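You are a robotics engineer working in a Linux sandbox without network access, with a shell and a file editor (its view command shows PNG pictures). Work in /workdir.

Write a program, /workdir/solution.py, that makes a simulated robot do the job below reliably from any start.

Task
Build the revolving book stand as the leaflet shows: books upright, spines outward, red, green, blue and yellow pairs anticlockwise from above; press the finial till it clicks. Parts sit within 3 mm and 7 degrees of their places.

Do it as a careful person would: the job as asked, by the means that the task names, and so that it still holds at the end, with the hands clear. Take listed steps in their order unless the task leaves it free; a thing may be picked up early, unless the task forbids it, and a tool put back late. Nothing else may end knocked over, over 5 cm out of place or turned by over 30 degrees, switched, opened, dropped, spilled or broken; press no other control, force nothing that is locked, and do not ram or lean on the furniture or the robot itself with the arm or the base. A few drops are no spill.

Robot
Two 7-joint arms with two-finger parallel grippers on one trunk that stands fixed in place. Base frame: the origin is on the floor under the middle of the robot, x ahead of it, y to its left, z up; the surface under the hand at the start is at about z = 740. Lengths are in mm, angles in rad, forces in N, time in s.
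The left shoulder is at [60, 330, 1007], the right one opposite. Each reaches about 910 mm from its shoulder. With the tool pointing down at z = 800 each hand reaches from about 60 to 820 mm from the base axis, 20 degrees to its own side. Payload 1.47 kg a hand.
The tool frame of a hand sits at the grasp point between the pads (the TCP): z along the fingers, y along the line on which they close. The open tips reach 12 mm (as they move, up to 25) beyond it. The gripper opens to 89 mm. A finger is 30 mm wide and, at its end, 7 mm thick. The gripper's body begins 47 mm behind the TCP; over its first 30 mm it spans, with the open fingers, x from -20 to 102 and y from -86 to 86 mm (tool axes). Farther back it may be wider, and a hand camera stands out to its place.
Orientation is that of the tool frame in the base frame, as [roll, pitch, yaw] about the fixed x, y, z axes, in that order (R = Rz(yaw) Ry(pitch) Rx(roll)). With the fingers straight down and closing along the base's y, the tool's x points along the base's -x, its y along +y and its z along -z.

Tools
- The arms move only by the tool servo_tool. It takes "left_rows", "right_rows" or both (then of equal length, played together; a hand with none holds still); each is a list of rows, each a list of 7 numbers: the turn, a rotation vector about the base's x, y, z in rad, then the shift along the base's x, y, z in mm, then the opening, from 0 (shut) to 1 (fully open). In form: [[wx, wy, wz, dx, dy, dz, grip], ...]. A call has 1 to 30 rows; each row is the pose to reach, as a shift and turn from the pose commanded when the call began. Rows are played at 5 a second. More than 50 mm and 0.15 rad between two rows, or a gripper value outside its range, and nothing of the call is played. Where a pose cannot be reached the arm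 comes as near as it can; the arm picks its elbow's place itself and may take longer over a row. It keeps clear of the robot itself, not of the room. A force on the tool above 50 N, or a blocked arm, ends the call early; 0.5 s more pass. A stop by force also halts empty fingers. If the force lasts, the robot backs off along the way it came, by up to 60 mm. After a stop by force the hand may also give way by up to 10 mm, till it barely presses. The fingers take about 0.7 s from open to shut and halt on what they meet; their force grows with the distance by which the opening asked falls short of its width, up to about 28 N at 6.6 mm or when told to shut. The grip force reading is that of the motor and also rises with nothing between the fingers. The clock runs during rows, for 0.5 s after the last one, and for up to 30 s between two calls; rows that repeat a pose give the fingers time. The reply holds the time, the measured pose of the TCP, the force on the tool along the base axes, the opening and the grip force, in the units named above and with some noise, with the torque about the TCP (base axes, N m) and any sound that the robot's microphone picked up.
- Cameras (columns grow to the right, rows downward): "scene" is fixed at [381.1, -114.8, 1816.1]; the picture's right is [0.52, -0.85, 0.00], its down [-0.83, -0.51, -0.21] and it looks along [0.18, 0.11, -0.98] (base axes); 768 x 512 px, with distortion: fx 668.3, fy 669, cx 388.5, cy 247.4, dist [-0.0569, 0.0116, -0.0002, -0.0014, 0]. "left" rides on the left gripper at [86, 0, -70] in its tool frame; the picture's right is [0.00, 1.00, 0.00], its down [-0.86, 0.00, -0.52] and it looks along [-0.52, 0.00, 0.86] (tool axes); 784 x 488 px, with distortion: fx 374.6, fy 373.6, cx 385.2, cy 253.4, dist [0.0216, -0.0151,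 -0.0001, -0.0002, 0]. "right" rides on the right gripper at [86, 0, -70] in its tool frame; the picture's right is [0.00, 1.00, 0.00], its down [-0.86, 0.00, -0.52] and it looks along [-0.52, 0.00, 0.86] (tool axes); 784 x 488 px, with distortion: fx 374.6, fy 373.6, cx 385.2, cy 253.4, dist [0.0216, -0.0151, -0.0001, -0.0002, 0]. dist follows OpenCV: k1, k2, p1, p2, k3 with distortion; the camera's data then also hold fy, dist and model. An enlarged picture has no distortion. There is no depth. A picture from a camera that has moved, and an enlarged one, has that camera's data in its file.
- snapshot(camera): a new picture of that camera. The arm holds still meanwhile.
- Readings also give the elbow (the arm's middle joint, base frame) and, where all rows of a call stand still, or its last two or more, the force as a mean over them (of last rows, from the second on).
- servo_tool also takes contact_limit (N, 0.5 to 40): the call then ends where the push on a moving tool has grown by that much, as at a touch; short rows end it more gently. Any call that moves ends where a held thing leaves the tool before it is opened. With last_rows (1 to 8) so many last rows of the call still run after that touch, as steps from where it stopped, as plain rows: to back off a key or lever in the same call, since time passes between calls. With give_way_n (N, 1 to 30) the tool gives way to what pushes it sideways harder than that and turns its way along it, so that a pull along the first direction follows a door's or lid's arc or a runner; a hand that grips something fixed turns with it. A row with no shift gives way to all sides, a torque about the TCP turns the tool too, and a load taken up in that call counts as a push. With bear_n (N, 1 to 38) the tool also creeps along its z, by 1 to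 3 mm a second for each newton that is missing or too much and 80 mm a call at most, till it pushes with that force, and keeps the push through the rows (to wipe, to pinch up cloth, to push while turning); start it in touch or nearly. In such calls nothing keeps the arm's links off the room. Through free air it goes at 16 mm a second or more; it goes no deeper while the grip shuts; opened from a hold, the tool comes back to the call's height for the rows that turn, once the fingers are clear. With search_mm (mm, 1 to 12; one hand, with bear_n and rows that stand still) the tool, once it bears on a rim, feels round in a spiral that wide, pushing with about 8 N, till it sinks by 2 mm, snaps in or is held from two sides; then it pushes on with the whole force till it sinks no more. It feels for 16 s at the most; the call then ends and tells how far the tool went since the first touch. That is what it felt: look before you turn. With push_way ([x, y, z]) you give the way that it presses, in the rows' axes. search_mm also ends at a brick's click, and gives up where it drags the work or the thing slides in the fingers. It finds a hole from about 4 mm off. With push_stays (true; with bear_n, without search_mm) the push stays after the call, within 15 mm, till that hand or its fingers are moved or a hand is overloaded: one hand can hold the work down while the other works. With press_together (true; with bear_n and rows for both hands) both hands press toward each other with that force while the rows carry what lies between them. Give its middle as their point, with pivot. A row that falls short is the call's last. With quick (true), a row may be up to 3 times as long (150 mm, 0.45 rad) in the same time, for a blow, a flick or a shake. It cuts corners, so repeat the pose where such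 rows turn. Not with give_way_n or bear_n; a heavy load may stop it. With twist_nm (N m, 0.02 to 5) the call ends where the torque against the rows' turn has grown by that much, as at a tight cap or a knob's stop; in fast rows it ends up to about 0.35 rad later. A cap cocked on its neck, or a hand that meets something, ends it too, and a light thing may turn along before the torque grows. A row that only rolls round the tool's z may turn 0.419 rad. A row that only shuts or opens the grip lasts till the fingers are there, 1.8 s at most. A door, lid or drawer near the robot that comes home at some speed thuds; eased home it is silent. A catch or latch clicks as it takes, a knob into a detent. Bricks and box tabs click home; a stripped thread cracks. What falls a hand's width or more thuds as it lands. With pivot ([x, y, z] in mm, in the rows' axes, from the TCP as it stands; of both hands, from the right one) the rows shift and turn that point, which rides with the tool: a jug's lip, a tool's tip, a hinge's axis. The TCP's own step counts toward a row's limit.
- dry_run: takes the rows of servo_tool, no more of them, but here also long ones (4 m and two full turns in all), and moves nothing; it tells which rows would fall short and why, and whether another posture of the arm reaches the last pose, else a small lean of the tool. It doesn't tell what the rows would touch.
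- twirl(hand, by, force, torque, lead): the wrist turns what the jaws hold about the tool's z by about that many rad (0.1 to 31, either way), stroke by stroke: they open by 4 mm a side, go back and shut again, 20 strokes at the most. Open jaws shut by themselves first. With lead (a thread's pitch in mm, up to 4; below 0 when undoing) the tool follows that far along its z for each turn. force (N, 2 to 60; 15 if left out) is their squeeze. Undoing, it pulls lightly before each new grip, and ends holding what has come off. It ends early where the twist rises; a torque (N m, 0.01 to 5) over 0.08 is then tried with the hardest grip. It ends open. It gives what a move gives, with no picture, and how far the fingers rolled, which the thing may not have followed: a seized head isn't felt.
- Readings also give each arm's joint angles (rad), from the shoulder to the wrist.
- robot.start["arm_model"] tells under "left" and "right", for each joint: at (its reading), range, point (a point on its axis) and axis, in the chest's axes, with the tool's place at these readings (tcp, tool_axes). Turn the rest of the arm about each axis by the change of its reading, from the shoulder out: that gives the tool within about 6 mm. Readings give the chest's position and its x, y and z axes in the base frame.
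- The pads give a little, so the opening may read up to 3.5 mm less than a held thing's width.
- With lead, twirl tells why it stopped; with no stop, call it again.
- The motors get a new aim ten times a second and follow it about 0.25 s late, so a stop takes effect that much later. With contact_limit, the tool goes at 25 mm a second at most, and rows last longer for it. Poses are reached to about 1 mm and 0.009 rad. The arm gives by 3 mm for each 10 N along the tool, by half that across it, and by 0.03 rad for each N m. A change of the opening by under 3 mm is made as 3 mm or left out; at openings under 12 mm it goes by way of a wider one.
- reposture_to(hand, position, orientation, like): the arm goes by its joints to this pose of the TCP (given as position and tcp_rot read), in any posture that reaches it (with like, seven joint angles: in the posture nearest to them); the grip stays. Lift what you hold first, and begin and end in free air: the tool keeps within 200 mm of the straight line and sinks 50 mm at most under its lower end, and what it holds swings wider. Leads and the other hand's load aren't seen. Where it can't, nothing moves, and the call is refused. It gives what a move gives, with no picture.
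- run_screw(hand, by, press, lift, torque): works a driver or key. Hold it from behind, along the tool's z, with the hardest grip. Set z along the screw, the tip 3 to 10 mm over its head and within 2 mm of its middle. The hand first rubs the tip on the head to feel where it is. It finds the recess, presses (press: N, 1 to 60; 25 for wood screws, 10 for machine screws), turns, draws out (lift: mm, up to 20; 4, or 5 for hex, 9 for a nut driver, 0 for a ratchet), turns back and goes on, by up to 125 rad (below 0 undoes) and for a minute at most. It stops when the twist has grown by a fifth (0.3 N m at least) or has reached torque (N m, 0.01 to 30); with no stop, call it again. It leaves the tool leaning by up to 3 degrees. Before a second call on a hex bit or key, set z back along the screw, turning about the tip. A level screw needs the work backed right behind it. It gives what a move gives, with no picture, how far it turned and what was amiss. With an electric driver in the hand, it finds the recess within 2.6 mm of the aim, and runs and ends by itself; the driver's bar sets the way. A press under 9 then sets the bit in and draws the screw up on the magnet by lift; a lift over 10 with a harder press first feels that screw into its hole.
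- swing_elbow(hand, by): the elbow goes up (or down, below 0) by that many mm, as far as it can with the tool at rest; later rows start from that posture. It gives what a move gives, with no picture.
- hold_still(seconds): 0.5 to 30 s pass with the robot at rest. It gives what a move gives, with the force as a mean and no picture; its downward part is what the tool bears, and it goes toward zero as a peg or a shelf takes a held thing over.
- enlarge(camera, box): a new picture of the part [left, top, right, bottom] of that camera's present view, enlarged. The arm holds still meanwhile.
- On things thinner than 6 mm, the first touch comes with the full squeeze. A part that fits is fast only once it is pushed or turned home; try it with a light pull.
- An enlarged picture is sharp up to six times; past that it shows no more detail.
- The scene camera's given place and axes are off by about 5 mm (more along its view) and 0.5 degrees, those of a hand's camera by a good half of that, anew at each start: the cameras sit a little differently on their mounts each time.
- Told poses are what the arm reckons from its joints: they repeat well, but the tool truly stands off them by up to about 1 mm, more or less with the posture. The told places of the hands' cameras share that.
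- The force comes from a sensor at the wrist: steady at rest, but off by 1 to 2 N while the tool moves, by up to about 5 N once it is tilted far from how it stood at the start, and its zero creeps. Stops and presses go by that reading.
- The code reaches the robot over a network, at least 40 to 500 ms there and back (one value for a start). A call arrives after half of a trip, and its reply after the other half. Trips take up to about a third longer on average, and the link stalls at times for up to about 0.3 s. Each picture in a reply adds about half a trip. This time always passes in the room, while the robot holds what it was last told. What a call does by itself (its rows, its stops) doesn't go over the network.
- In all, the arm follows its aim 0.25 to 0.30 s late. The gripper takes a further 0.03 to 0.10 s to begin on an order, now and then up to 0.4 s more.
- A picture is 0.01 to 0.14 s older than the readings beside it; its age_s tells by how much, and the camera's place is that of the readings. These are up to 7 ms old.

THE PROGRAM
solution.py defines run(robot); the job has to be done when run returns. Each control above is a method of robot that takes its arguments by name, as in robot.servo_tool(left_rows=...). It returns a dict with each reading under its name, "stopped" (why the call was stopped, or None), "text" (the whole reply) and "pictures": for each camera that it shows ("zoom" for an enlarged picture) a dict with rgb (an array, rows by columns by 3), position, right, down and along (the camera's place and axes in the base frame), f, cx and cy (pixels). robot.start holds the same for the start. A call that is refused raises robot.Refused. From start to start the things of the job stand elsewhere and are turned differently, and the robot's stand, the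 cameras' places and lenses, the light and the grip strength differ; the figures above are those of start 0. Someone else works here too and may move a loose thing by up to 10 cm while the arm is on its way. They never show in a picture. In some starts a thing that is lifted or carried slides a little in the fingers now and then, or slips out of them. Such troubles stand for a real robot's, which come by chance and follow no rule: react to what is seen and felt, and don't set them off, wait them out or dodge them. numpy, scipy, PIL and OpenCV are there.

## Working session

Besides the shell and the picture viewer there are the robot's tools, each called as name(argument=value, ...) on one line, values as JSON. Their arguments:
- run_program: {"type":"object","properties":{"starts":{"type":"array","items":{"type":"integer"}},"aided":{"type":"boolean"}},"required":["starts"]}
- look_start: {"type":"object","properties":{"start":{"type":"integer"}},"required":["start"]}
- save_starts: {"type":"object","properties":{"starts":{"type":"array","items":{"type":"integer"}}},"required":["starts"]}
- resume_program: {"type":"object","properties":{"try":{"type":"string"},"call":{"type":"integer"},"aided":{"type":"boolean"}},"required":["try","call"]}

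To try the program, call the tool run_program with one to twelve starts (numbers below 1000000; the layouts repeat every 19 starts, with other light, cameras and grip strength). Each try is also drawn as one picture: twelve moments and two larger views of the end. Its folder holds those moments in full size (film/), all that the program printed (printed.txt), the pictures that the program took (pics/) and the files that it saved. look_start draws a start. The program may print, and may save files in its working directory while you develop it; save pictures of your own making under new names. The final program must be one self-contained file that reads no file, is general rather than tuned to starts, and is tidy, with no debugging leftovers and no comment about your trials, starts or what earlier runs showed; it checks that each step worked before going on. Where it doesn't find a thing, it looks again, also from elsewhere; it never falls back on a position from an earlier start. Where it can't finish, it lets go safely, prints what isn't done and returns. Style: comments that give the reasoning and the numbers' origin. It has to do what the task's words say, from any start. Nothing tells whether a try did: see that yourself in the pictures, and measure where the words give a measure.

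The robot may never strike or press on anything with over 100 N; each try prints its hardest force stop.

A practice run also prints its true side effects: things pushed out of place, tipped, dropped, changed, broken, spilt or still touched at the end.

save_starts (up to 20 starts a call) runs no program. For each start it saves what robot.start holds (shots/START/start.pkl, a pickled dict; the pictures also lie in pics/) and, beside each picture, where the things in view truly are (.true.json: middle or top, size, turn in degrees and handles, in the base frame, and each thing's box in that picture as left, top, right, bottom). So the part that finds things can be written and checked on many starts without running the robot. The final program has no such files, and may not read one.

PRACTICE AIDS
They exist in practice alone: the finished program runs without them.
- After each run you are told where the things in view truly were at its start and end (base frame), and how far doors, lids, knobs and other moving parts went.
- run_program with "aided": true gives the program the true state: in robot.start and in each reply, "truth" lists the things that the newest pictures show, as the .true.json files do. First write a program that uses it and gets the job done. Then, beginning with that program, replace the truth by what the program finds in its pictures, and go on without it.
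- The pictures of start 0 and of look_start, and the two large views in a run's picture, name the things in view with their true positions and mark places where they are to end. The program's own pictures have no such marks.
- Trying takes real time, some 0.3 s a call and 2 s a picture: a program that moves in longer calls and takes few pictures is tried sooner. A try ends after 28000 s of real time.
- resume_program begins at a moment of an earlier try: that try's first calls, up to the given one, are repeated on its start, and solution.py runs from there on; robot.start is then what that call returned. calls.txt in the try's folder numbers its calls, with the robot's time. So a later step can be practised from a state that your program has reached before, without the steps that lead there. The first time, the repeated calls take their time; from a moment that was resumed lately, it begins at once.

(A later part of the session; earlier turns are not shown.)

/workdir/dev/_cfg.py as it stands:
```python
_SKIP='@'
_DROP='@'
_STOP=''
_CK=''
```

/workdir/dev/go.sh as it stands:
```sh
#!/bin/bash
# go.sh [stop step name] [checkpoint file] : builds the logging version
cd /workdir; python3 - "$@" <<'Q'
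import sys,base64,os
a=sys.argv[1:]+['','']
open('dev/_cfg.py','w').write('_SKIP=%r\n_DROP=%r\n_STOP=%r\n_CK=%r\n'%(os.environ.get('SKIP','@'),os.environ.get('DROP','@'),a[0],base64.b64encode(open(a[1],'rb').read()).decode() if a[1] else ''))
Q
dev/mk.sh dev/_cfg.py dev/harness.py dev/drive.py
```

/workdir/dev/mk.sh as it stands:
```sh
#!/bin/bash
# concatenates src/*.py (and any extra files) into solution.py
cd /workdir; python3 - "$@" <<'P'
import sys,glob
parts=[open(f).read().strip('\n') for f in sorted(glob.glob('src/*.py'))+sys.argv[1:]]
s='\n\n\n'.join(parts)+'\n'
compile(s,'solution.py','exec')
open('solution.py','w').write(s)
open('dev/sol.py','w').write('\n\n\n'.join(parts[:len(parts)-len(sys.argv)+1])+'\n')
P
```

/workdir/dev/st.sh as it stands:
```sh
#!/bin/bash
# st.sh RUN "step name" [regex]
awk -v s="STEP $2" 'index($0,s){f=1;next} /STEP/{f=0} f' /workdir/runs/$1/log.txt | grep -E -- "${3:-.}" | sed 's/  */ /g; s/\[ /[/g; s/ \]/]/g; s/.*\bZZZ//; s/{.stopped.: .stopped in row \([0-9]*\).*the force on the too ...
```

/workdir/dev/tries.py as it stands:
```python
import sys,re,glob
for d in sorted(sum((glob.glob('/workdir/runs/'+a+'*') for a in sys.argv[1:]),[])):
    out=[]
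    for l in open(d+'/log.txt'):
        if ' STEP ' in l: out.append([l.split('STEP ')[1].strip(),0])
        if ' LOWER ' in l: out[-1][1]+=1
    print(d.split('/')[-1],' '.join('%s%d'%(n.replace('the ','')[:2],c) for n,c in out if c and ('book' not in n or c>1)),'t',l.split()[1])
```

resume_program(try="020_start52", call=580, aided=true)

```text
start 52: the program ran to its end; ended at 905 s after 7 calls; force stops 0; side effects: none; picture: runs/021_start52/film.png
truly, at the start (base frame, mm): weighted foot middle [475.0, -157.0, 818.0], turned 88.0 degrees; bearing ring middle [568.0, 13.0, 752.0], turned 88.0 degrees; lower deck middle [568.0, 193.0, 795.0], turned -90.0 degrees; top deck middle [402.0, 193.0, 759.0], turned -90.0 degrees; partition middle [355.0, 45.0, 792.0], turned -90.0 degrees; turned post middle [380.0, -291.0, 799.0], turned -90.0 degrees; miniature book middle [553.0, -330.0, 783.0], turned 101.0 degrees; miniature book middle [354.0, -539.0, 775.0], turned -159.0 degrees; partition middle [397.0, 45.0, 792.0], turned -90.0 degrees; turned post middle [380.0, -347.0, 799.0], turned -90.0 degrees; miniature book middle [463.0, -288.0, 783.0], turned -94.0 degrees; miniature book middle [645.0, -452.0, 775.0], turned 7.0 degrees; partition middle [439.0, 45.0, 792.0], turned -90.0 degrees; turned post middle [380.0, -403.0, 799.0], turned -90.0 degrees; miniature book middle [502.0, -467.0, 783.0], turned -90.0 degrees; miniature book middle [555.0, -288.0, 783.0], turned -92.0 degrees
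truly, at the end (base frame, mm): weighted foot middle [460.0, -131.0, 818.0], turned 86.0 degrees; lower deck middle [461.0, -130.0, 813.0], turned -94.0 degrees; top deck middle [401.0, 194.0, 759.0], turned -90.0 degrees; partition middle [474.0, -87.0, 816.0], turned 86.0 degrees; turned post middle [380.0, -291.0, 799.0], turned -90.0 degrees; miniature book middle [553.0, -330.0, 783.0], turned 101.0 degrees; miniature book middle [354.0, -539.0, 775.0], turned -159.0 degrees; partition middle [475.0, 349.0, 785.0], turned 90.0 degrees; turned post middle [380.0, -347.0, 799.0], turned -90.0 degrees; miniature book middle [463.0, -288.0, 783.0], turned -94.0 degrees; miniature book middle [645.0, -452.0, 775.0], turned 7.0 degrees; partition middle [503.0, -146.0, 816.0], turned -3.0 degrees; turned post middle [380.0, -403.0, 799.0], turned -90.0 degrees; miniature book middle [502.0, -467.0, 783.0], turned -90.0 degrees; miniature book middle [555.0, -288.0, 783.0], turned -92.0 degrees; partition middle [418.0, -116.0, 816.0], turned 177.0 degrees
[-0.494  0.188  0.396  1.831  3.065 -1.14  -1.164]
[ 0.161 -0.215 -0.079  2.288 -0.023  1.072  0.588] [460.4 300.  960.1] 900.3
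[ 0.609  0.513  0.333  1.393 -0.168  1.267 -0.545] [ 460.2 -130.   960. ]
```

```bash
cd /workdir && dev/go.sh
```

```text
(no output)
```

run_program(starts=[63,64,65,66,67,68,69,70,71,72,73,74], aided=true)

```text
start 63: the program ran to its end; ended at 1517 s after 838 calls; force stops 0; side effects: none; picture: runs/022_start63/film.png
truly, at the start (base frame, mm): weighted foot middle [548.0, 8.0, 818.0], turned 163.0 degrees; bearing ring middle [581.0, 205.0, 752.0], turned -94.0 degrees; lower deck middle [615.0, 351.0, 795.0], turned -94.0 degrees; top deck middle [449.0, 363.0, 759.0], turned -94.0 degrees; partition middle [392.0, 219.0, 792.0], turned -94.0 degrees; turned post middle [430.0, -141.0, 799.0], turned -90.0 degrees; miniature book middle [605.0, -196.0, 783.0], turned -87.0 degrees; miniature book middle [588.0, -246.0, 783.0], turned -65.0 degrees; partition middle [434.0, 216.0, 792.0], turned -94.0 degrees; turned post middle [430.0, -197.0, 799.0], turned -90.0 degrees; miniature book middle [513.0, -138.0, 783.0], turned -94.0 degrees; miniature book middle [390.0, -388.0, 775.0], turned 78.0 degrees; partition middle [476.0, 213.0, 792.0], turned -94.0 degrees; turned post middle [430.0, -253.0, 799.0], turned -90.0 degrees; miniature book middle [590.0, -381.0, 775.0], turned -94.0 degrees; miniature book middle [605.0, -138.0, 783.0], turned -92.0 degrees
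truly, at the end (base frame, mm): weighted foot middle [478.0, 7.0, 818.0], turned 165.0 degrees; bearing ring middle [478.0, 7.0, 762.0], turned -97.0 degrees; lower deck middle [478.0, 8.0, 813.0], turned -88.0 degrees; top deck middle [478.0, 7.0, 873.0], turned -88.0 degrees; partition middle [522.0, -4.0, 815.0], turned -178.0 degrees; miniature book middle [433.0, -33.0, 816.0], turned -89.0 degrees; miniature book middle [433.0, -1.0, 816.0], turned -88.0 degrees; partition middle [465.0, -37.0, 815.0], turned -88.0 degrees; turned post middle [541.0, 75.0, 821.0], turned -156.0 degrees; miniature book middle [487.0, -36.0, 816.0], turned 1.0 degrees; partition middle [434.0, 20.0, 815.0], turned 2.0 degrees; turned post middle [411.0, 71.0, 821.0], turned 24.0 degrees; miniature book middle [522.0, 49.0, 816.0], turned 91.0 degrees; miniature book middle [523.0, 17.0, 816.0], turned 91.0 degrees; partition middle [490.0, 52.0, 815.0], turned -88.0 degrees; turned post middle [415.0, -59.0, 821.0], turned 46.0 degrees

start 64: the program ran to its end; ended at 1498 s after 884 calls; force stops 0; side effects: none; picture: runs/022_start64/film.png
truly, at the start (base frame, mm): weighted foot middle [494.0, -128.0, 818.0], turned -74.0 degrees; bearing ring middle [477.0, 42.0, 752.0], turned -96.0 degrees; lower deck middle [516.0, 187.0, 795.0], turned -96.0 degrees; top deck middle [351.0, 205.0, 759.0], turned -96.0 degrees; partition middle [288.0, 62.0, 792.0], turned -96.0 degrees; turned post middle [330.0, -291.0, 799.0], turned -90.0 degrees; miniature book middle [505.0, -346.0, 783.0], turned -87.0 degrees; miniature book middle [587.0, -417.0, 775.0], turned -2.0 degrees; partition middle [330.0, 58.0, 792.0], turned -96.0 degrees; turned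 post middle [330.0, -347.0, 799.0], turned -90.0 degrees; miniature book middle [413.0, -288.0, 783.0], turned -94.0 degrees; miniature book middle [605.0, -503.0, 775.0], turned 60.0 degrees; partition middle [372.0, 53.0, 792.0], turned -96.0 degrees; turned post middle [330.0, -403.0, 799.0], turned -90.0 degrees; miniature book middle [376.0, -539.0, 775.0], turned 56.0 degrees; miniature book middle [505.0, -288.0, 783.0], turned -92.0 degrees
truly, at the end (base frame, mm): weighted foot middle [389.0, -111.0, 818.0], turned -73.0 degrees; bearing ring middle [389.0, -111.0, 762.0], turned -100.0 degrees; lower deck middle [389.0, -111.0, 813.0], turned -88.0 degrees; top deck middle [389.0, -111.0, 873.0], turned -88.0 degrees; partition middle [377.0, -155.0, 815.0], turned -89.0 degrees; turned post middle [452.0, -45.0, 821.0], turned -156.0 degrees; miniature book middle [344.0, -119.0, 816.0], turned -88.0 degrees; miniature book middle [345.0, -151.0, 816.0], turned -88.0 degrees; partition middle [433.0, -123.0, 815.0], turned 1.0 degrees; turned post middle [323.0, -48.0, 821.0], turned 47.0 degrees; miniature book middle [430.0, -155.0, 816.0], turned 1.0 degrees; miniature book middle [398.0, -156.0, 816.0], turned 1.0 degrees; partition middle [401.0, -68.0, 815.0], turned 91.0 degrees; turned post middle [455.0, -174.0, 821.0], turned 167.0 degrees; miniature book middle [433.0, -70.0, 816.0], turned 92.0 degrees; miniature book middle [434.0, -102.0, 816.0], turned 92.0 degrees
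the foot, attempt 1: the foot is not where it was seen
the foot, attempt 2: the left arm was stopped: stopped in row 3 (left hand): the force on the tool changed by as much as was asked; the commanded pose now lies on the row's line, as far along as the tool got
post 4, attempt 1: the post slipped out of the fingers
green book 2, attempt 1: the green book slipped out of the fingers

start 65: the program ran to its end; ended at 1210 s after 840 calls; force stops 0; side effects: none; picture: runs/022_start65/film.png
truly, at the start (base frame, mm): weighted foot middle [612.0, -104.0, 818.0], turned 174.0 degrees; bearing ring middle [602.0, 68.0, 752.0], turned 19.0 degrees; lower deck middle [618.0, 243.0, 795.0], turned -90.0 degrees; top deck middle [452.0, 243.0, 759.0], turned -90.0 degrees; partition middle [405.0, 95.0, 792.0], turned -90.0 degrees; turned post middle [430.0, -241.0, 799.0], turned -90.0 degrees; miniature book middle [573.0, -315.0, 783.0], turned 23.0 degrees; miniature book middle [521.0, -394.0, 783.0], turned -57.0 degrees; partition middle [447.0, 95.0, 792.0], turned -90.0 degrees; turned post middle [430.0, -297.0, 799.0], turned -90.0 degrees; miniature book middle [513.0, -238.0, 783.0], turned -94.0 degrees; miniature book middle [698.0, -340.0, 775.0], turned 159.0 degrees; partition middle [489.0, 95.0, 792.0], turned -90.0 degrees; turned post middle [430.0, -353.0, 799.0], turned -90.0 degrees; miniature book middle [365.0, -484.0, 775.0], turned -98.0 degrees; miniature book middle [605.0, -238.0, 783.0], turned -92.0 degrees
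truly, at the end (base frame, mm): lower deck middle [526.0, -58.0, 813.0], turned -87.0 degrees; top deck middle [527.0, -58.0, 873.0], turned -87.0 degrees; turned post middle [464.0, -126.0, 821.0], turned 92.0 degrees; miniature book middle [482.0, -68.0, 816.0], turned -87.0 degrees; miniature book middle [483.0, -100.0, 816.0], turned -88.0 degrees; turned post middle [458.0, 4.0, 821.0], turned 25.0 degrees; finial middle [526.0, -58.0, 900.0], turned 167.0 degrees
partition 1, attempt 1: no partition is in sight
partition 2, attempt 1: the partition is not where it was seen

start 66: the program ran to its end; ended at 1289 s after 814 calls; force stops 0; side effects: none; picture: runs/022_start66/film.png
truly, at the start (base frame, mm): weighted foot middle [383.0, -83.0, 818.0], turned -71.0 degrees; bearing ring middle [490.0, 105.0, 752.0], turned -156.0 degrees; lower deck middle [518.0, 243.0, 795.0], turned -90.0 degrees; top deck middle [352.0, 243.0, 759.0], turned -90.0 degrees; partition middle [305.0, 95.0, 792.0], turned -90.0 degrees; turned post middle [330.0, -241.0, 799.0], turned -90.0 degrees; miniature book middle [505.0, -296.0, 783.0], turned -87.0 degrees; miniature book middle [425.0, -413.0, 783.0], turned -72.0 degrees; partition middle [347.0, 95.0, 792.0], turned -90.0 degrees; turned post middle [330.0, -297.0, 799.0], turned -90.0 degrees; miniature book middle [430.0, -236.0, 783.0], turned 131.0 degrees; miniature book middle [505.0, -412.0, 783.0], turned -86.0 degrees; partition middle [389.0, 95.0, 792.0], turned -90.0 degrees; turned post middle [330.0, -353.0, 799.0], turned -90.0 degrees; miniature book middle [593.0, -366.0, 775.0], turned -157.0 degrees; miniature book middle [505.0, -238.0, 783.0], turned -92.0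 degrees
truly, at the end (base frame, mm): weighted foot middle [383.0, -83.0, 818.0], turned -71.0 degrees; bearing ring middle [383.0, -84.0, 762.0], turned -162.0 degrees; lower deck middle [383.0, -83.0, 813.0], turned -89.0 degrees; top deck middle [383.0, -83.0, 873.0], turned -88.0 degrees; partition middle [370.0, -128.0, 815.0], turned -89.0 degrees; turned post middle [316.0, -20.0, 821.0], turned 1.0 degrees; miniature book middle [338.0, -92.0, 816.0], turned -89.0 degrees; miniature book middle [339.0, -124.0, 816.0], turned -89.0 degrees; partition middle [339.0, -71.0, 815.0], turned 2.0 degrees; turned post middle [320.0, -150.0, 821.0], turned 46.0 degrees; miniature book middle [424.0, -127.0, 816.0], turned 1.0 degrees; partition middle [427.0, -96.0, 815.0], turned 2.0 degrees; turned post middle [446.0, -17.0, 821.0], turned 114.0 degrees; partition middle [395.0, -39.0, 815.0], turned 92.0 degrees; turned post middle [449.0, -146.0, 821.0], turned 26.0 degrees; miniature book middle [374.0, -38.0, 816.0], turned -179.0 degrees
post 1, attempt 1: the post slipped out of the fingers

start 67: the program ran to its end; ended at 1326 s after 909 calls; force stops 0; side effects: none; picture: runs/022_start67/film.png
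truly, at the start (base frame, mm): weighted foot middle [447.0, -92.0, 818.0], turned -87.0 degrees; bearing ring middle [297.0, 4.0, 744.0], turned 33.0 degrees; lower deck middle [518.0, 243.0, 795.0], turned -90.0 degrees; top deck middle [352.0, 243.0, 759.0], turned -90.0 degrees; partition middle [305.0, 95.0, 792.0], turned -90.0 degrees; turned post middle [330.0, -241.0, 799.0], turned -90.0 degrees; miniature book middle [505.0, -296.0, 783.0], turned -87.0 degrees; miniature book middle [278.0, -476.0, 775.0], turned 27.0 degrees; partition middle [347.0, 95.0, 792.0], turned -90.0 degrees; turned post middle [330.0, -297.0, 799.0], turned -90.0 degrees; miniature book middle [413.0, -238.0, 783.0], turned -94.0 degrees; miniature book middle [592.0, -353.0, 775.0], turned 6.0 degrees; partition middle [389.0, 95.0, 792.0], turned -90.0 degrees; turned post middle [330.0, -353.0, 799.0], turned -90.0 degrees; miniature book middle [445.0, -351.0, 783.0], turned -24.0 degrees; miniature book middle [505.0, -238.0, 783.0], turned -92.0 degrees
truly, at the end (base frame, mm): weighted foot middle [447.0, -92.0, 818.0], turned -87.0 degrees; lower deck middle [447.0, -92.0, 813.0], turned -89.0 degrees; top deck middle [448.0, -92.0, 873.0], turned -88.0 degrees; partition middle [435.0, -136.0, 815.0], turned -89.0 degrees; miniature book middle [403.0, -132.0, 816.0], turned -89.0 degrees; partition middle [403.0, -79.0, 815.0], turned 1.0 degrees; turned post middle [514.0, -155.0, 821.0], turned 24.0 degrees; miniature book middle [488.0, -134.0, 816.0], turned 1.0 degrees; miniature book middle [491.0, -50.0, 816.0], turned 91.0 degrees; partition middle [491.0, -104.0, 815.0], turned 1.0 degrees; finial middle [447.0, -92.0, 900.0], turned 97.0 degrees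; polishing cloth middle [554.0, -634.0, 767.0], its own corners [[539.0, -619.0, 741.0], [576.0, -727.0, 748.0], [578.0, -575.0, 792.0], [576.0, -516.0, 741.0]], 19% lying open; book board middle [425.0, -325.0, 749.0], turned -90.0 degrees
partition 4, attempt 1: the partition slipped out of the fingers
partition 4, attempt 2: there is no room for the fingers round the partition
partition 4, attempt 3: there is no room for the fingers round the partition
partition 4, attempt 4: there is no room for the fingers round the partition
partition 4, attempt 5: there is no room for the fingers round the partition

start 68: the program ran to its end; ended at 1415 s after 870 calls; force stops 0; side effects: none; picture: runs/022_start68/film.png
truly, at the start (base frame, mm): weighted foot middle [459.0, -75.0, 818.0], turned -171.0 degrees; bearing ring middle [595.0, 3.0, 744.0], turned 5.0 degrees; lower deck middle [565.0, 263.0, 795.0], turned -88.0 degrees; top deck middle [399.0, 257.0, 759.0], turned -88.0 degrees; partition middle [357.0, 108.0, 792.0], turned -88.0 degrees; turned post middle [380.0, -241.0, 799.0], turned -90.0 degrees; miniature book middle [555.0, -296.0, 783.0], turned -87.0 degrees; miniature book middle [463.0, -354.0, 783.0], turned -93.0 degrees; partition middle [399.0, 109.0, 792.0], turned -88.0 degrees; turned post middle [380.0, -297.0, 799.0], turned -90.0 degrees; miniature book middle [463.0, -238.0, 783.0], turned -94.0 degrees; miniature book middle [349.0, -480.0, 775.0], turned 75.0 degrees; partition middle [441.0, 111.0, 792.0], turned -88.0 degrees; turned post middle [380.0, -353.0, 799.0], turned -90.0 degrees; miniature book middle [463.0, -412.0, 783.0], turned -88.0 degrees; miniature book middle [555.0, -238.0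, 783.0], turned -92.0 degrees
truly, at the end (base frame, mm): weighted foot middle [459.0, -75.0, 818.0], turned -171.0 degrees; lower deck middle [459.0, -75.0, 813.0], turned -95.0 degrees; top deck middle [459.0, -75.0, 873.0], turned -95.0 degrees; partition middle [418.0, -57.0, 815.0], turned -5.0 degrees; turned post middle [530.0, -16.0, 821.0], turned -163.0 degrees; miniature book middle [415.0, -78.0, 816.0], turned -95.0 degrees; miniature book middle [412.0, -110.0, 816.0], turned -96.0 degrees; turned post middle [517.0, -145.0, 821.0], turned 118.0 degrees; miniature book middle [493.0, -122.0, 816.0], turned -6.0 degrees; miniature book middle [463.0, -119.0, 816.0], turned -6.0 degrees; partition middle [474.0, -32.0, 816.0], turned 85.0 degrees; turned post middle [401.0, -4.0, 821.0], turned 17.0 degrees; miniature book middle [508.0, -39.0, 816.0], turned 84.0 degrees; turned post middle [389.0, -133.0, 821.0], turned 130.0 degrees; miniature book middle [424.0, -25.0, 816.0], turned 175.0 degrees; miniature book middle [456.0, -29.0, 816.0], turned 174.0 degrees
post 4, attempt 1: the post slipped out of the fingers
red book 2, attempt 1: the red book slipped out of the fingers
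the finial, attempt 1: the finial is not where it was seen
the finial, attempt 2: the finial slipped out of the fingers

start 69: the program ran to its end; ended at 1394 s after 869 calls; force stops 0; side effects: none; picture: runs/022_start69/film.png
truly, at the start (base frame, mm): weighted foot middle [602.0, -36.0, 818.0], turned 57.0 degrees; bearing ring middle [576.0, 130.0, 752.0], turned -56.0 degrees; lower deck middle [624.0, 293.0, 795.0], turned -92.0 degrees; top deck middle [458.0, 298.0, 759.0], turned -92.0 degrees; partition middle [406.0, 152.0, 792.0], turned -92.0 degrees; turned post middle [430.0, -191.0, 799.0], turned -90.0 degrees; miniature book middle [591.0, -260.0, 783.0], turned -75.0 degrees; miniature book middle [471.0, -303.0, 783.0], turned -168.0 degrees; partition middle [448.0, 150.0, 792.0], turned -92.0 degrees; turned post middle [430.0, -247.0, 799.0], turned -90.0 degrees; miniature book middle [478.0, -198.0, 783.0], turned 89.0 degrees; miniature book middle [369.0, -328.0, 775.0], turned 174.0 degrees; partition middle [490.0, 149.0, 792.0], turned -92.0 degrees; turned post middle [430.0, -303.0, 799.0], turned -90.0 degrees; miniature book middle [591.0, -314.0, 783.0], turned 101.0 degrees; miniature book middle [605.0, -188.0, 783.0], turned -92.0 degrees
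truly, at the end (base frame, mm): weighted foot middle [520.0, -52.0, 818.0], turned 60.0 degrees; lower deck middle [520.0, -52.0, 813.0], turned -87.0 degrees; top deck middle [520.0, -53.0, 873.0], turned -87.0 degrees; turned post middle [458.0, -121.0, 821.0], turned 160.0 degrees; partition middle [528.0, -8.0, 816.0], turned 93.0 degrees; turned post middle [452.0, 10.0, 821.0], turned 25.0 degrees; partition middle [476.0, -41.0, 815.0], turned 3.0 degrees; turned post middle [589.0, -114.0, 821.0], turned -132.0 degrees; miniature book middle [563.0, -10.0, 816.0], turned 93.0 degrees; turned post middle [582.0, 17.0, 821.0], turned -132.0 degrees; miniature book middle [478.0, -9.0, 816.0], turned -177.0 degrees; miniature book middle [510.0, -8.0, 816.0], turned -177.0 degrees; finial middle [520.0, -52.0, 900.0], turned 8.0 degrees
the finial, attempt 1: the finial is not where it was seen
the finial, attempt 2: the finial is not where it was seen
the finial, attempt 3: there is no room for the fingers round the finial
the finial, attempt 4: the finial is not where it was seen

start 70: the program ran to its end; ended at 1578 s after 971 calls; force stops 0; side effects: none; picture: runs/022_start70/film.png
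truly, at the start (base frame, mm): weighted foot middle [550.0, -133.0, 818.0], turned 36.0 degrees; bearing ring middle [652.0, 14.0, 752.0], turned 97.0 degrees; lower deck middle [668.0, 193.0, 795.0], turned -90.0 degrees; top deck middle [502.0, 193.0, 759.0], turned -90.0 degrees; partition middle [455.0, 45.0, 792.0], turned -90.0 degrees; turned post middle [477.0, -291.0, 799.0], turned -90.0 degrees; miniature book middle [652.0, -347.0, 783.0], turned -87.0 degrees; miniature book middle [745.0, -426.0, 775.0], turned -161.0 degrees; partition middle [497.0, 45.0, 792.0], turned -90.0 degrees; turned post middle [477.0, -347.0, 799.0], turned -90.0 degrees; miniature book middle [525.0, -291.0, 783.0], turned -42.0 degrees; miniature book middle [610.0, -431.0, 783.0], turned -67.0 degrees; partition middle [539.0, 45.0, 792.0], turned -90.0 degrees; turned post middle [476.0, -403.0, 799.0], turned -90.0 degrees; miniature book middle [522.0, -458.0, 783.0], turned 77.0 degrees; miniature book middle [652.0, -289.0, 783.0], turned -92.0 degrees
truly, at the end (base frame, mm): weighted foot middle [477.0, -112.0, 818.0], turned 34.0 degrees; lower deck middle [477.0, -112.0, 813.0], turned -88.0 degrees; top deck middle [478.0, -112.0, 873.0], turned -88.0 degrees; turned post middle [540.0, -45.0, 821.0], turned 159.0 degrees; miniature book middle [433.0, -120.0, 816.0], turned -88.0 degrees; miniature book middle [433.0, -152.0, 816.0], turned -88.0 degrees; partition middle [490.0, -68.0, 815.0], turned 92.0 degrees; turned post middle [415.0, -178.0, 821.0], turned 113.0 degrees; turned post middle [411.0, -49.0, 821.0], turned 24.0 degrees; miniature book middle [520.0, -71.0, 816.0], turned 92.0 degrees; turned post middle [545.0, -175.0, 821.0],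 turned -112.0 degrees; miniature book middle [437.0, -68.0, 816.0], turned -178.0 degrees; miniature book middle [469.0, -66.0, 816.0], turned -178.0 degrees; finial middle [477.0, -112.0, 900.0], turned 140.0 degrees
partition 3, attempt 1: the partition does not sit in its place
partition 4, attempt 1: the partition is not where it was seen
partition 4, attempt 2: the partition is not where it was seen
blue book 1, attempt 1: the blue book slipped out of the fingers
blue book 2, attempt 1: the blue book slipped out of the fingers
blue book 2, attempt 2: the book is not where it was seen
the finial, attempt 1: the finial slipped out of the fingers
the finial, attempt 2: there is no room for the fingers round the finial

start 71: the program ran to its end; ended at 1552 s after 933 calls; force stops 0; side effects: none; picture: runs/022_start71/film.png
truly, at the start (base frame, mm): weighted foot middle [476.0, -157.0, 818.0], turned 88.0 degrees; bearing ring middle [568.0, 13.0, 752.0], turned 88.0 degrees; lower deck middle [568.0, 193.0, 795.0], turned -90.0 degrees; top deck middle [402.0, 193.0, 759.0], turned -90.0 degrees; partition middle [355.0, 45.0, 792.0], turned -90.0 degrees; turned post middle [380.0, -291.0, 799.0], turned -90.0 degrees; miniature book middle [553.0, -330.0, 783.0], turned 101.0 degrees; miniature book middle [354.0, -539.0, 775.0], turned -159.0 degrees; partition middle [397.0, 45.0, 792.0], turned -90.0 degrees; turned post middle [380.0, -347.0, 799.0], turned -90.0 degrees; miniature book middle [463.0, -288.0, 783.0], turned -94.0 degrees; miniature book middle [645.0, -452.0, 775.0], turned 7.0 degrees; partition middle [439.0, 45.0, 792.0], turned -90.0 degrees; turned post middle [380.0, -403.0, 799.0], turned -90.0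 degrees; miniature book middle [502.0, -467.0, 783.0], turned -90.0 degrees; miniature book middle [555.0, -288.0, 783.0], turned -92.0 degrees
truly, at the end (base frame, mm): lower deck middle [460.0, -129.0, 813.0], turned -87.0 degrees; top deck middle [460.0, -130.0, 873.0], turned -87.0 degrees; partition middle [416.0, -118.0, 815.0], turned 3.0 degrees; turned post middle [528.0, -191.0, 821.0], turned 25.0 degrees; miniature book middle [417.0, -171.0, 816.0], turned -87.0 degrees; miniature book middle [415.0, -139.0, 816.0], turned -87.0 degrees; turned post middle [522.0, -61.0, 821.0], turned -154.0 degrees; partition middle [505.0, -141.0, 815.0], turned -177.0 degrees; turned post middle [392.0, -68.0, 821.0], turned 25.0 degrees; miniature book middle [502.0, -88.0, 816.0], turned 93.0 degrees; miniature book middle [505.0, -119.0, 816.0], turned 93.0 degrees; turned post middle [398.0, -197.0, 821.0], turned 115.0 degrees; finial middle [460.0, -130.0, 900.0], turned 12.0 degrees; book board middle [475.0, -375.0, 749.0], turned -90.0 degrees; polishing cloth middle [604.0, -684.0, 767.0], its own corners [[589.0, -669.0, 741.0], [626.0, -777.0, 748.0], [628.0, -625.0, 792.0], [626.0, -566.0, 741.0]], 19% lying open
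the bearing ring, attempt 1: the fingers missed the bearing ring
the lower deck, attempt 1: the finial slipped out of the fingers
the lower deck, attempt 2: the finial slipped out of the fingers
red book 2, attempt 1: the right arm met something
red book 2, attempt 2: the red book slipped out of the fingers
the top deck, attempt 1: the top deck slipped out of the fingers

start 72: the program ran to its end; ended at 1252 s after 815 calls; force stops 0; side effects: none; picture: runs/022_start72/film.png
truly, at the start (base frame, mm): weighted foot middle [532.0, -87.0, 818.0], turned -48.0 degrees; bearing ring middle [540.0, 116.0, 752.0], turned -92.0 degrees; lower deck middle [568.0, 263.0, 795.0], turned -92.0 degrees; top deck middle [402.0, 268.0, 759.0], turned -92.0 degrees; partition middle [350.0, 122.0, 792.0], turned -92.0 degrees; turned post middle [380.0, -241.0, 799.0], turned -90.0 degrees; miniature book middle [555.0, -296.0, 783.0], turned -87.0 degrees; miniature book middle [318.0, -340.0, 775.0], turned 165.0 degrees; partition middle [392.0, 120.0, 792.0], turned -92.0 degrees; turned post middle [380.0, -297.0, 799.0], turned -90.0 degrees; miniature book middle [463.0, -238.0, 783.0], turned -94.0 degrees; miniature book middle [652.0, -341.0, 775.0], turned -119.0 degrees; partition middle [434.0, 119.0, 792.0], turned -92.0 degrees; turned post middle [380.0, -353.0, 799.0], turned -90.0 degrees; miniature book middle [463.0, -412.0, 783.0], turned -88.0 degrees; miniature book middle [555.0, -238.0, 783.0], turned -92.0 degrees
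truly, at the end (base frame, mm): weighted foot middle [520.0, -70.0, 818.0], turned -46.0 degrees; lower deck middle [520.0, -70.0, 813.0], turned -91.0 degrees; top deck middle [521.0, -70.0, 873.0], turned -91.0 degrees; turned post middle [455.0, -134.0, 821.0], turned 66.0 degrees; miniature book middle [476.0, -78.0, 816.0], turned -91.0 degrees; miniature book middle [476.0, -109.0, 816.0], turned -91.0 degrees; turned post middle [585.0, -136.0, 821.0], turned 21.0 degrees; miniature book middle [559.0, -116.0, 816.0], turned -1.0 degrees; miniature book middle [528.0, -115.0, 816.0], turned -1.0 degrees; partition middle [477.0, -56.0, 815.0], turned -1.0 degrees; turned post middle [587.0, -6.0, 821.0], turned -157.0 degrees; miniature book middle [566.0, -63.0, 816.0], turned 89.0 degrees; turned post middle [457.0, -4.0, 821.0], turned 45.0 degrees; miniature book middle [482.0, -25.0, 816.0], turned 179.0 degrees; miniature book middle [513.0, -25.0, 816.0], turned 179.0 degrees; finial middle [520.0, -70.0, 900.0], turned 176.0 degrees

start 73: the program ran to its end; ended at 1926 s after 1111 calls; force stops 0; side effects: none; picture: runs/022_start73/film.png
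truly, at the start (base frame, mm): weighted foot middle [476.0, -55.0, 818.0], turned -173.0 degrees; bearing ring middle [598.0, 49.0, 744.0], turned -99.0 degrees; lower deck middle [569.0, 294.0, 795.0], turned -90.0 degrees; top deck middle [403.0, 294.0, 759.0], turned -90.0 degrees; partition middle [357.0, 145.0, 792.0], turned -90.0 degrees; turned post middle [380.0, -191.0, 799.0], turned -90.0 degrees; miniature book middle [555.0, -246.0, 783.0], turned -87.0 degrees; miniature book middle [435.0, -311.0, 783.0], turned 92.0 degrees; partition middle [399.0, 146.0, 792.0], turned -90.0 degrees; turned post middle [380.0, -247.0, 799.0], turned -90.0 degrees; miniature book middle [463.0, -188.0, 783.0], turned -94.0 degrees; miniature book middle [491.0, -422.0, 775.0], turned -63.0 degrees; partition middle [441.0, 146.0, 792.0], turned -90.0 degrees; turned post middle [380.0, -303.0, 799.0], turned -90.0 degrees; miniature book middle [543.0, -355.0, 783.0], turned 162.0 degrees; miniature book middle [539.0, -191.0, 783.0], turned -79.0 degrees
truly, at the end (base frame, mm): weighted foot middle [485.0, -39.0, 818.0], turned -172.0 degrees; lower deck middle [485.0, -39.0, 813.0], turned -89.0 degrees; top deck middle [485.0, -39.0, 873.0], turned -88.0 degrees; turned post middle [419.0, 24.0, 821.0], turned 24.0 degrees; miniature book middle [441.0, -79.0, 816.0], turned -89.0 degrees; miniature book middle [441.0, -48.0, 816.0], turned -88.0 degrees; partition middle [442.0, -27.0, 815.0], turned -179.0 degrees; turned post middle [549.0, 28.0, 821.0], turned -43.0 degrees; partition middle [529.0, -51.0, 815.0], turned -179.0 degrees; turned post middle [422.0, -105.0, 821.0], turned 158.0 degrees; miniature book middle [529.0, -30.0, 816.0],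 turned 91.0 degrees; miniature book middle [529.0, 1.0, 816.0], turned 91.0 degrees; turned post middle [551.0, -103.0, 821.0], turned 46.0 degrees; finial middle [485.0, -39.0, 900.0], turned 2.0 degrees; polishing cloth middle [604.0, -585.0, 767.0], its own corners [[588.0, -570.0, 741.0], [626.0, -677.0, 748.0], [627.0, -525.0, 792.0], [626.0, -467.0, 741.0]], 19% lying open
partition 2, attempt 1: no partition is in sight
partition 3, attempt 1: there is no room for the fingers round the partition
partition 3, attempt 2: the partition is not where it was seen
partition 3, attempt 3: no partition is in sight
partition 4, attempt 1: the fingers missed the partition
partition 4, attempt 2: the partition is not where it was seen
partition 4, attempt 3: no partition is in sight
yellow book 1, attempt 1: the yellow book stands with its spine inward

start 74: the program ran to its end; ended at 1131 s after 766 calls; force stops 0; side effects: none; picture: runs/022_start74/film.png
truly, at the start (base frame, mm): weighted foot middle [490.0, -96.0, 818.0], turned -80.0 degrees; bearing ring middle [579.0, 103.0, 752.0], turned 172.0 degrees; lower deck middle [568.0, 243.0, 795.0], turned -90.0 degrees; top deck middle [402.0, 243.0, 759.0], turned -90.0 degrees; partition middle [355.0, 95.0, 792.0], turned -90.0 degrees; turned post middle [380.0, -241.0, 799.0], turned -90.0 degrees; miniature book middle [555.0, -296.0, 783.0], turned -87.0 degrees; miniature book middle [351.0, -483.0, 775.0], turned 37.0 degrees; partition middle [397.0, 95.0, 792.0], turned -90.0 degrees; turned post middle [380.0, -297.0, 799.0], turned -90.0 degrees; miniature book middle [421.0, -234.0, 783.0], turned 165.0 degrees; miniature book middle [652.0, -335.0, 775.0], turned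 27.0 degrees; partition middle [439.0, 95.0, 792.0], turned -90.0 degrees; turned post middle [380.0, -353.0, 799.0], turned -90.0 degrees; miniature book middle [540.0, -482.0, 775.0], turned -34.0 degrees; miniature book middle [555.0, -238.0, 783.0], turned -92.0 degrees
truly, at the end (base frame, mm): weighted foot middle [491.0, -87.0, 818.0], turned -79.0 degrees; lower deck middle [491.0, -87.0, 813.0], turned -88.0 degrees; top deck middle [491.0, -87.0, 873.0], turned -88.0 degrees; turned post middle [428.0, -155.0, 821.0], turned 159.0 degrees; miniature book middle [447.0, -128.0, 816.0], turned -89.0 degrees; miniature book middle [446.0, -96.0, 816.0], turned -88.0 degrees; turned post middle [554.0, -19.0, 821.0], turned -156.0 degrees; turned post middle [424.0, -25.0, 821.0], turned 48.0 degrees; miniature book middle [482.0, -42.0, 816.0], turned -179.0 degrees; miniature book middle [449.0, -44.0, 816.0], turned -178.0 degrees; finial middle [491.0, -87.0, 900.0], turned 76.0 degrees; polishing cloth middle [604.0, -634.0, 767.0], its own corners [[589.0, -619.0, 741.0], [626.0, -727.0, 748.0], [628.0, -575.0, 792.0], [626.0, -516.0, 741.0]], 19% lying open; book board middle [475.0, -325.0, 749.0], turned -90.0 degrees
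```

```bash
cd /workdir && mkdir -p keep && cp -r src keep/src_022 && cd dev && export OMP_NUM_THREADS=1 OPENBLAS_NUM_THREADS=1 && cat acc.py && python3 acc.py 022 | cut -c1-200; python3 tries.py 022 | cut -c1-160
```

```text
"""acc.py RUN...: own book measurements (before>after push) and true offsets on the deck"""
import sys,pickle,re,glob,numpy as np
np.set_printoptions(precision=1,suppress=True,linewidth=200)
for d in sorted(sum((glob.glob('/workdir/runs/'+a+'*') for a in sys.argv[1:]),[])):
    out=[];cur=None
    for l in open(d+'/log.txt'):
        if ' STEP ' in l:
            cur=[] if 'book' in l and 'checking' not in l else None
            if cur is not None: out.append(cur)
        if 'SEE_BOOK' in l and cur is not None: cur.append([float(x) for x in re.findall(r'-?\d+\.\d*',l.split('SEE_BOOK')[1])])
    print(d[-11:],' '.join('%.1f>%.1f(%.0f)'%(c[0][1],c[-1][1],c[-1][3]) for c in out if c))
022_start63 0.5>0.3(-0) 0.2>0.7(-0) -1.3>0.1(-0) 1.3>1.0(-1) -0.6>-0.1(-0) -0.3>0.1(-0) -0.3>-0.4(-0) -0.2>-0.2(-0)
022_start64 -0.4>-0.4(0) -0.2>-0.3(-0) 0.6>0.1(0) 0.7>0.2(-0) 0.5>-0.2(0) 0.3>-0.0(-0) -1.2>-0.8(-0) -0.4>-0.5(0)
022_start65 0.5>0.6(-0) 0.2>0.2(-0) -0.2>0.1(-0) 0.6>0.4(-0) 0.6>0.4(0) 0.6>1.3(0) -1.0>-1.0(0) 0.4>-0.6(0)
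022_start66 -0.1>0.1(-0) 0.2>0.3(-0) 0.1>0.5(0) -0.1>0.0(-0) 0.2>0.6(-0) 0.0>-0.0(-0) -0.1>-0.1(-0) -1.0>0.4(-0)
022_start67 -0.1>-0.2(-0) -0.3>-0.4(-0) 0.4>0.2(0) 0.9>0.7(-0) 0.6>1.2(0) 0.0>0.5(-1) -0.7>-0.5(-0) -0.5>0.9(0)
022_start68 -0.2>-0.0(0) 0.4>0.8(-0) 1.0>0.7(0) 0.1>-1.2(-1) 0.4>-0.1(0) 0.9>0.7(-0) -0.8>-0.3(-0) -0.4>-0.1(-0)
022_start69 -0.1>0.0(-0) -1.0>-0.6(-0) 0.4>-0.3(-0) 0.4>0.1(-0) 0.2>-0.1(-0) 0.4>0.0(-0) -0.5>-0.6(0) -0.5>-0.4(-0)
022_start70 -0.6>-0.5(0) 0.2>-0.0(0) -0.2>-0.0(0) 0.5>0.3(-0) 0.2>-0.1(0) -0.1>0.2(0) -0.2>-0.6(0) 0.2>-0.3(0)
022_start71 -0.1>-0.2(-0) 0.5>0.2(-1) 0.1>0.2(-0) 0.3>0.0(-0) 0.1>0.3(0) -0.8>-0.2(-0) -0.4>-0.6(0) 0.3>0.6(-0)
022_start72 -0.5>0.5(-0) 0.2>0.1(-0) 0.4>0.0(-0) 0.4>-0.2(-1) -0.4>-0.4(0) 0.4>0.2(-0) -0.5>-0.3(-0) -1.3>-0.4(-0)
022_start73 -0.2>-0.3(0) -0.4>-0.2(-0) 0.4>0.3(0) 0.2>0.1(-0) -0.1>0.0(0) 0.5>-0.2(-0) -0.1>-0.5(1) -0.2>0.2(0)
022_start74 -0.0>0.3(-0) 0.8>0.2(-1) 0.5>0.5(0) 0.1>0.2(-1) -0.6>0.4(-1) 0.0>0.4(-0) -0.5>-0.3(-0) 0.5>1.1(-1)
022_start63 fo1 be1 lo2 pa1 pa2 pa1 pa1 po1 po1 po1 po1 to1 fi1 t 1516
022_start64 fo1 be1 lo1 pa1 pa1 pa1 pa1 po1 po1 po1 po1 to1 fi1 t 1498
022_start65 fo1 be1 lo2 pa1 pa1 pa1 pa1 po1 po1 po1 po1 to1 fi1 t 1210
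022_start66 be1 lo1 pa1 pa1 pa1 pa1 po1 po1 po1 po1 to1 fi2 t 1288
022_start67 be1 lo1 pa1 pa1 pa1 pa3 po1 po1 po1 po1 to1 fi1 t 1326
022_start68 be1 lo1 pa1 pa1 pa4 pa1 po1 po1 po1 po1 to1 fi1 t 1415
022_start69 fo1 be1 lo1 pa1 pa1 pa1 pa1 po1 po1 po1 po1 bl2 to1 fi1 t 1394
022_start70 fo1 be1 lo1 pa1 pa1 pa1 pa1 po1 po1 po1 po1 to1 fi2 t 1578
022_start71 fo1 be1 lo1 pa1 pa1 pa1 pa1 po1 po1 po1 po1 re2 to1 fi1 t 1552
022_start72 fo1 be1 lo1 pa4 pa1 pa1 pa1 po1 po1 po1 po1 to1 fi2 t 1252
022_start73 fo1 be1 lo1 pa1 pa1 pa1 pa1 po1 po1 po1 po1 ye3 to1 fi1 t 1926
022_start74 fo1 be1 lo1 pa1 pa1 pa1 pa1 po1 po1 po1 po1 to1 fi1 t 1130
```

```bash
cd /workdir/dev && echo 64; W=170 ./st.sh 022_start64 "the foot" | grep -B5 'attempt 2' ; echo 67; W=170 ./st.sh 022_start67 "partition 4" 'PRINT|PICK|RESTOCK|LOWER' | tail -14 | cut -c1-130; echo 69; W=150 ./st.sh 022_start69 "the finial" 'PRINT|PICK|RESTOCK'
```

```text
64
73 170 fit#85 foot [23] s=0.89 [447.57 -99.79 739.89] yaw 0.34 lean [-0.26 0.1] step [-0.19 0.07 -0.2] [-0.16 -0.25 0.]
74 172 . l ser 2 [-0. -0. 4.] -> [446.7,-99.8,869.7] F [1.9,-1.4,-6.9] o 8.10 j357 [0.46 -0.26 -2.4] 
75 173 . l ser 2 [-0. -0. 7.4] -> [446.9,-99.8,881.2] F [0.2,-0.1,-10.2] o 8.10 j357 [0.47 -0.25 -2.4] 
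76 174 . l ser 3 [-0. -0. 14.9] -> [448.9,-99.8,901.7] F [-0.7,3.0,4.6] o 8.10 j357 [0.48 -0.24 -2.4] 
77 176 . l ser 3 [-2. 0. -6.2] CL8) -> [448.8,-100.0,901.7] F [-0.4,0.8,-1.1] o 8.10 j357 [0.48 -0.24 -2.41] TOUCH r3
77 176 PRINT the foot,attempt 2: the left arm was stopped: stopped in row 3 (left hand): the force on the tool changed by as much as was asked; the commanded pose now lie
67
246 385 PICK partition [592.62 -180.43 747.69] yaw 96.59 lean [-8.95 -80.44] up [0.2 -0.98 0.06] bottom 740.00
246 385 PRINT partition 4,attempt 3: there is no room for the fingers round the partition
256 402 RESTOCK missing [] 3 partition [592. -181. 748.] 90 up [0.19 -0.98 0.03]; finial [522. 66. 761.] 151 up [-1. -0. -0.09]; t
263 412 PICK partition [592.02 -180.41 747.65] yaw 88.79 lean [-9.35 -80.49] up [0.2 -0.98 0.03] bottom 740.00
263 412 PRINT partition 4,attempt 4: there is no room for the fingers round the partition
272 429 RESTOCK missing [] 3 partition [592. -181. 748.] 90 up [0.19 -0.98 0.03]; finial [522. 66. 761.] 151 up [-1. -0. -0.09]; t
278 438 PICK partition [592.51 -180.65 747.71] yaw 96.36 lean [-8.96 -80.45] up [0.2 -0.98 0.06] bottom 740.00
278 438 PRINT partition 4,attempt 5: there is no room for the fingers round the partition
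289 457 RESTOCK missing [] 3 partition [592. -181. 747.] 91 up [0.19 -0.98 0.04]; finial [522. 66. 761.] 151 up [-1. -0. -0.09]; t
295 465 PICK partition [591.94 -180.67 747.57] yaw 91.80 lean [-9.17 -80.56] up [0.2 -0.98 0.04] bottom 740.00 grasp [588.6 -233. 
317 510 LOWER partition None [676.52 272.12 740.34] 740.03
326 521 PICK partition [676.66 271.15 739.9] yaw -179.29 lean [-0. -0.] up [-0. -0. 1.] bottom 740.00 grasp [676.66 271.15 827.51]
347 544 LOWER partition None [431.85 -137.26 780.78] 771.89
356 554 LOWER partition None [433. -137.1 770.59] 771.89
69
769 1177 PRINT the finial,attempt 1: the finial is not where it was seen
780 1197 RESTOCK missing [] 3 finial [460. 7. 791.] -38 up [-1. -0. -0.01]
783 1221 PRINT the finial,attempt 2: the finial is not where it was seen
794 1238 RESTOCK missing [] 3 finial [528. 4. 782.] -176 up [-1. -0. -0.07]
802 1260 PICK finial [505.44 16.8 780.12] yaw -87.16 lean [2.84 -87.16] up [-1. 0. 0.] bottom 769.12
802 1260 PRINT the finial,attempt 3: there is no room for the fingers round the finial
811 1277 RESTOCK missing [] 3 finial [508. 13. 788.] -105 up [-0.99 0. -0.11]
814 1290 PRINT the finial,attempt 4: the finial is not where it was seen
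822 1303 RESTOCK missing [] 3 finial [679. 184. 760.] -98 up [-0.99 -0. -0.1]
828 1326 PICK finial [678.77 184.87 760.77] yaw -97.01 lean [-6.96 -80.08] up [-0.99 0. -0.12] bottom 748.00 grasp [676.89 169.62 778.84] yaw 82.99 le
```

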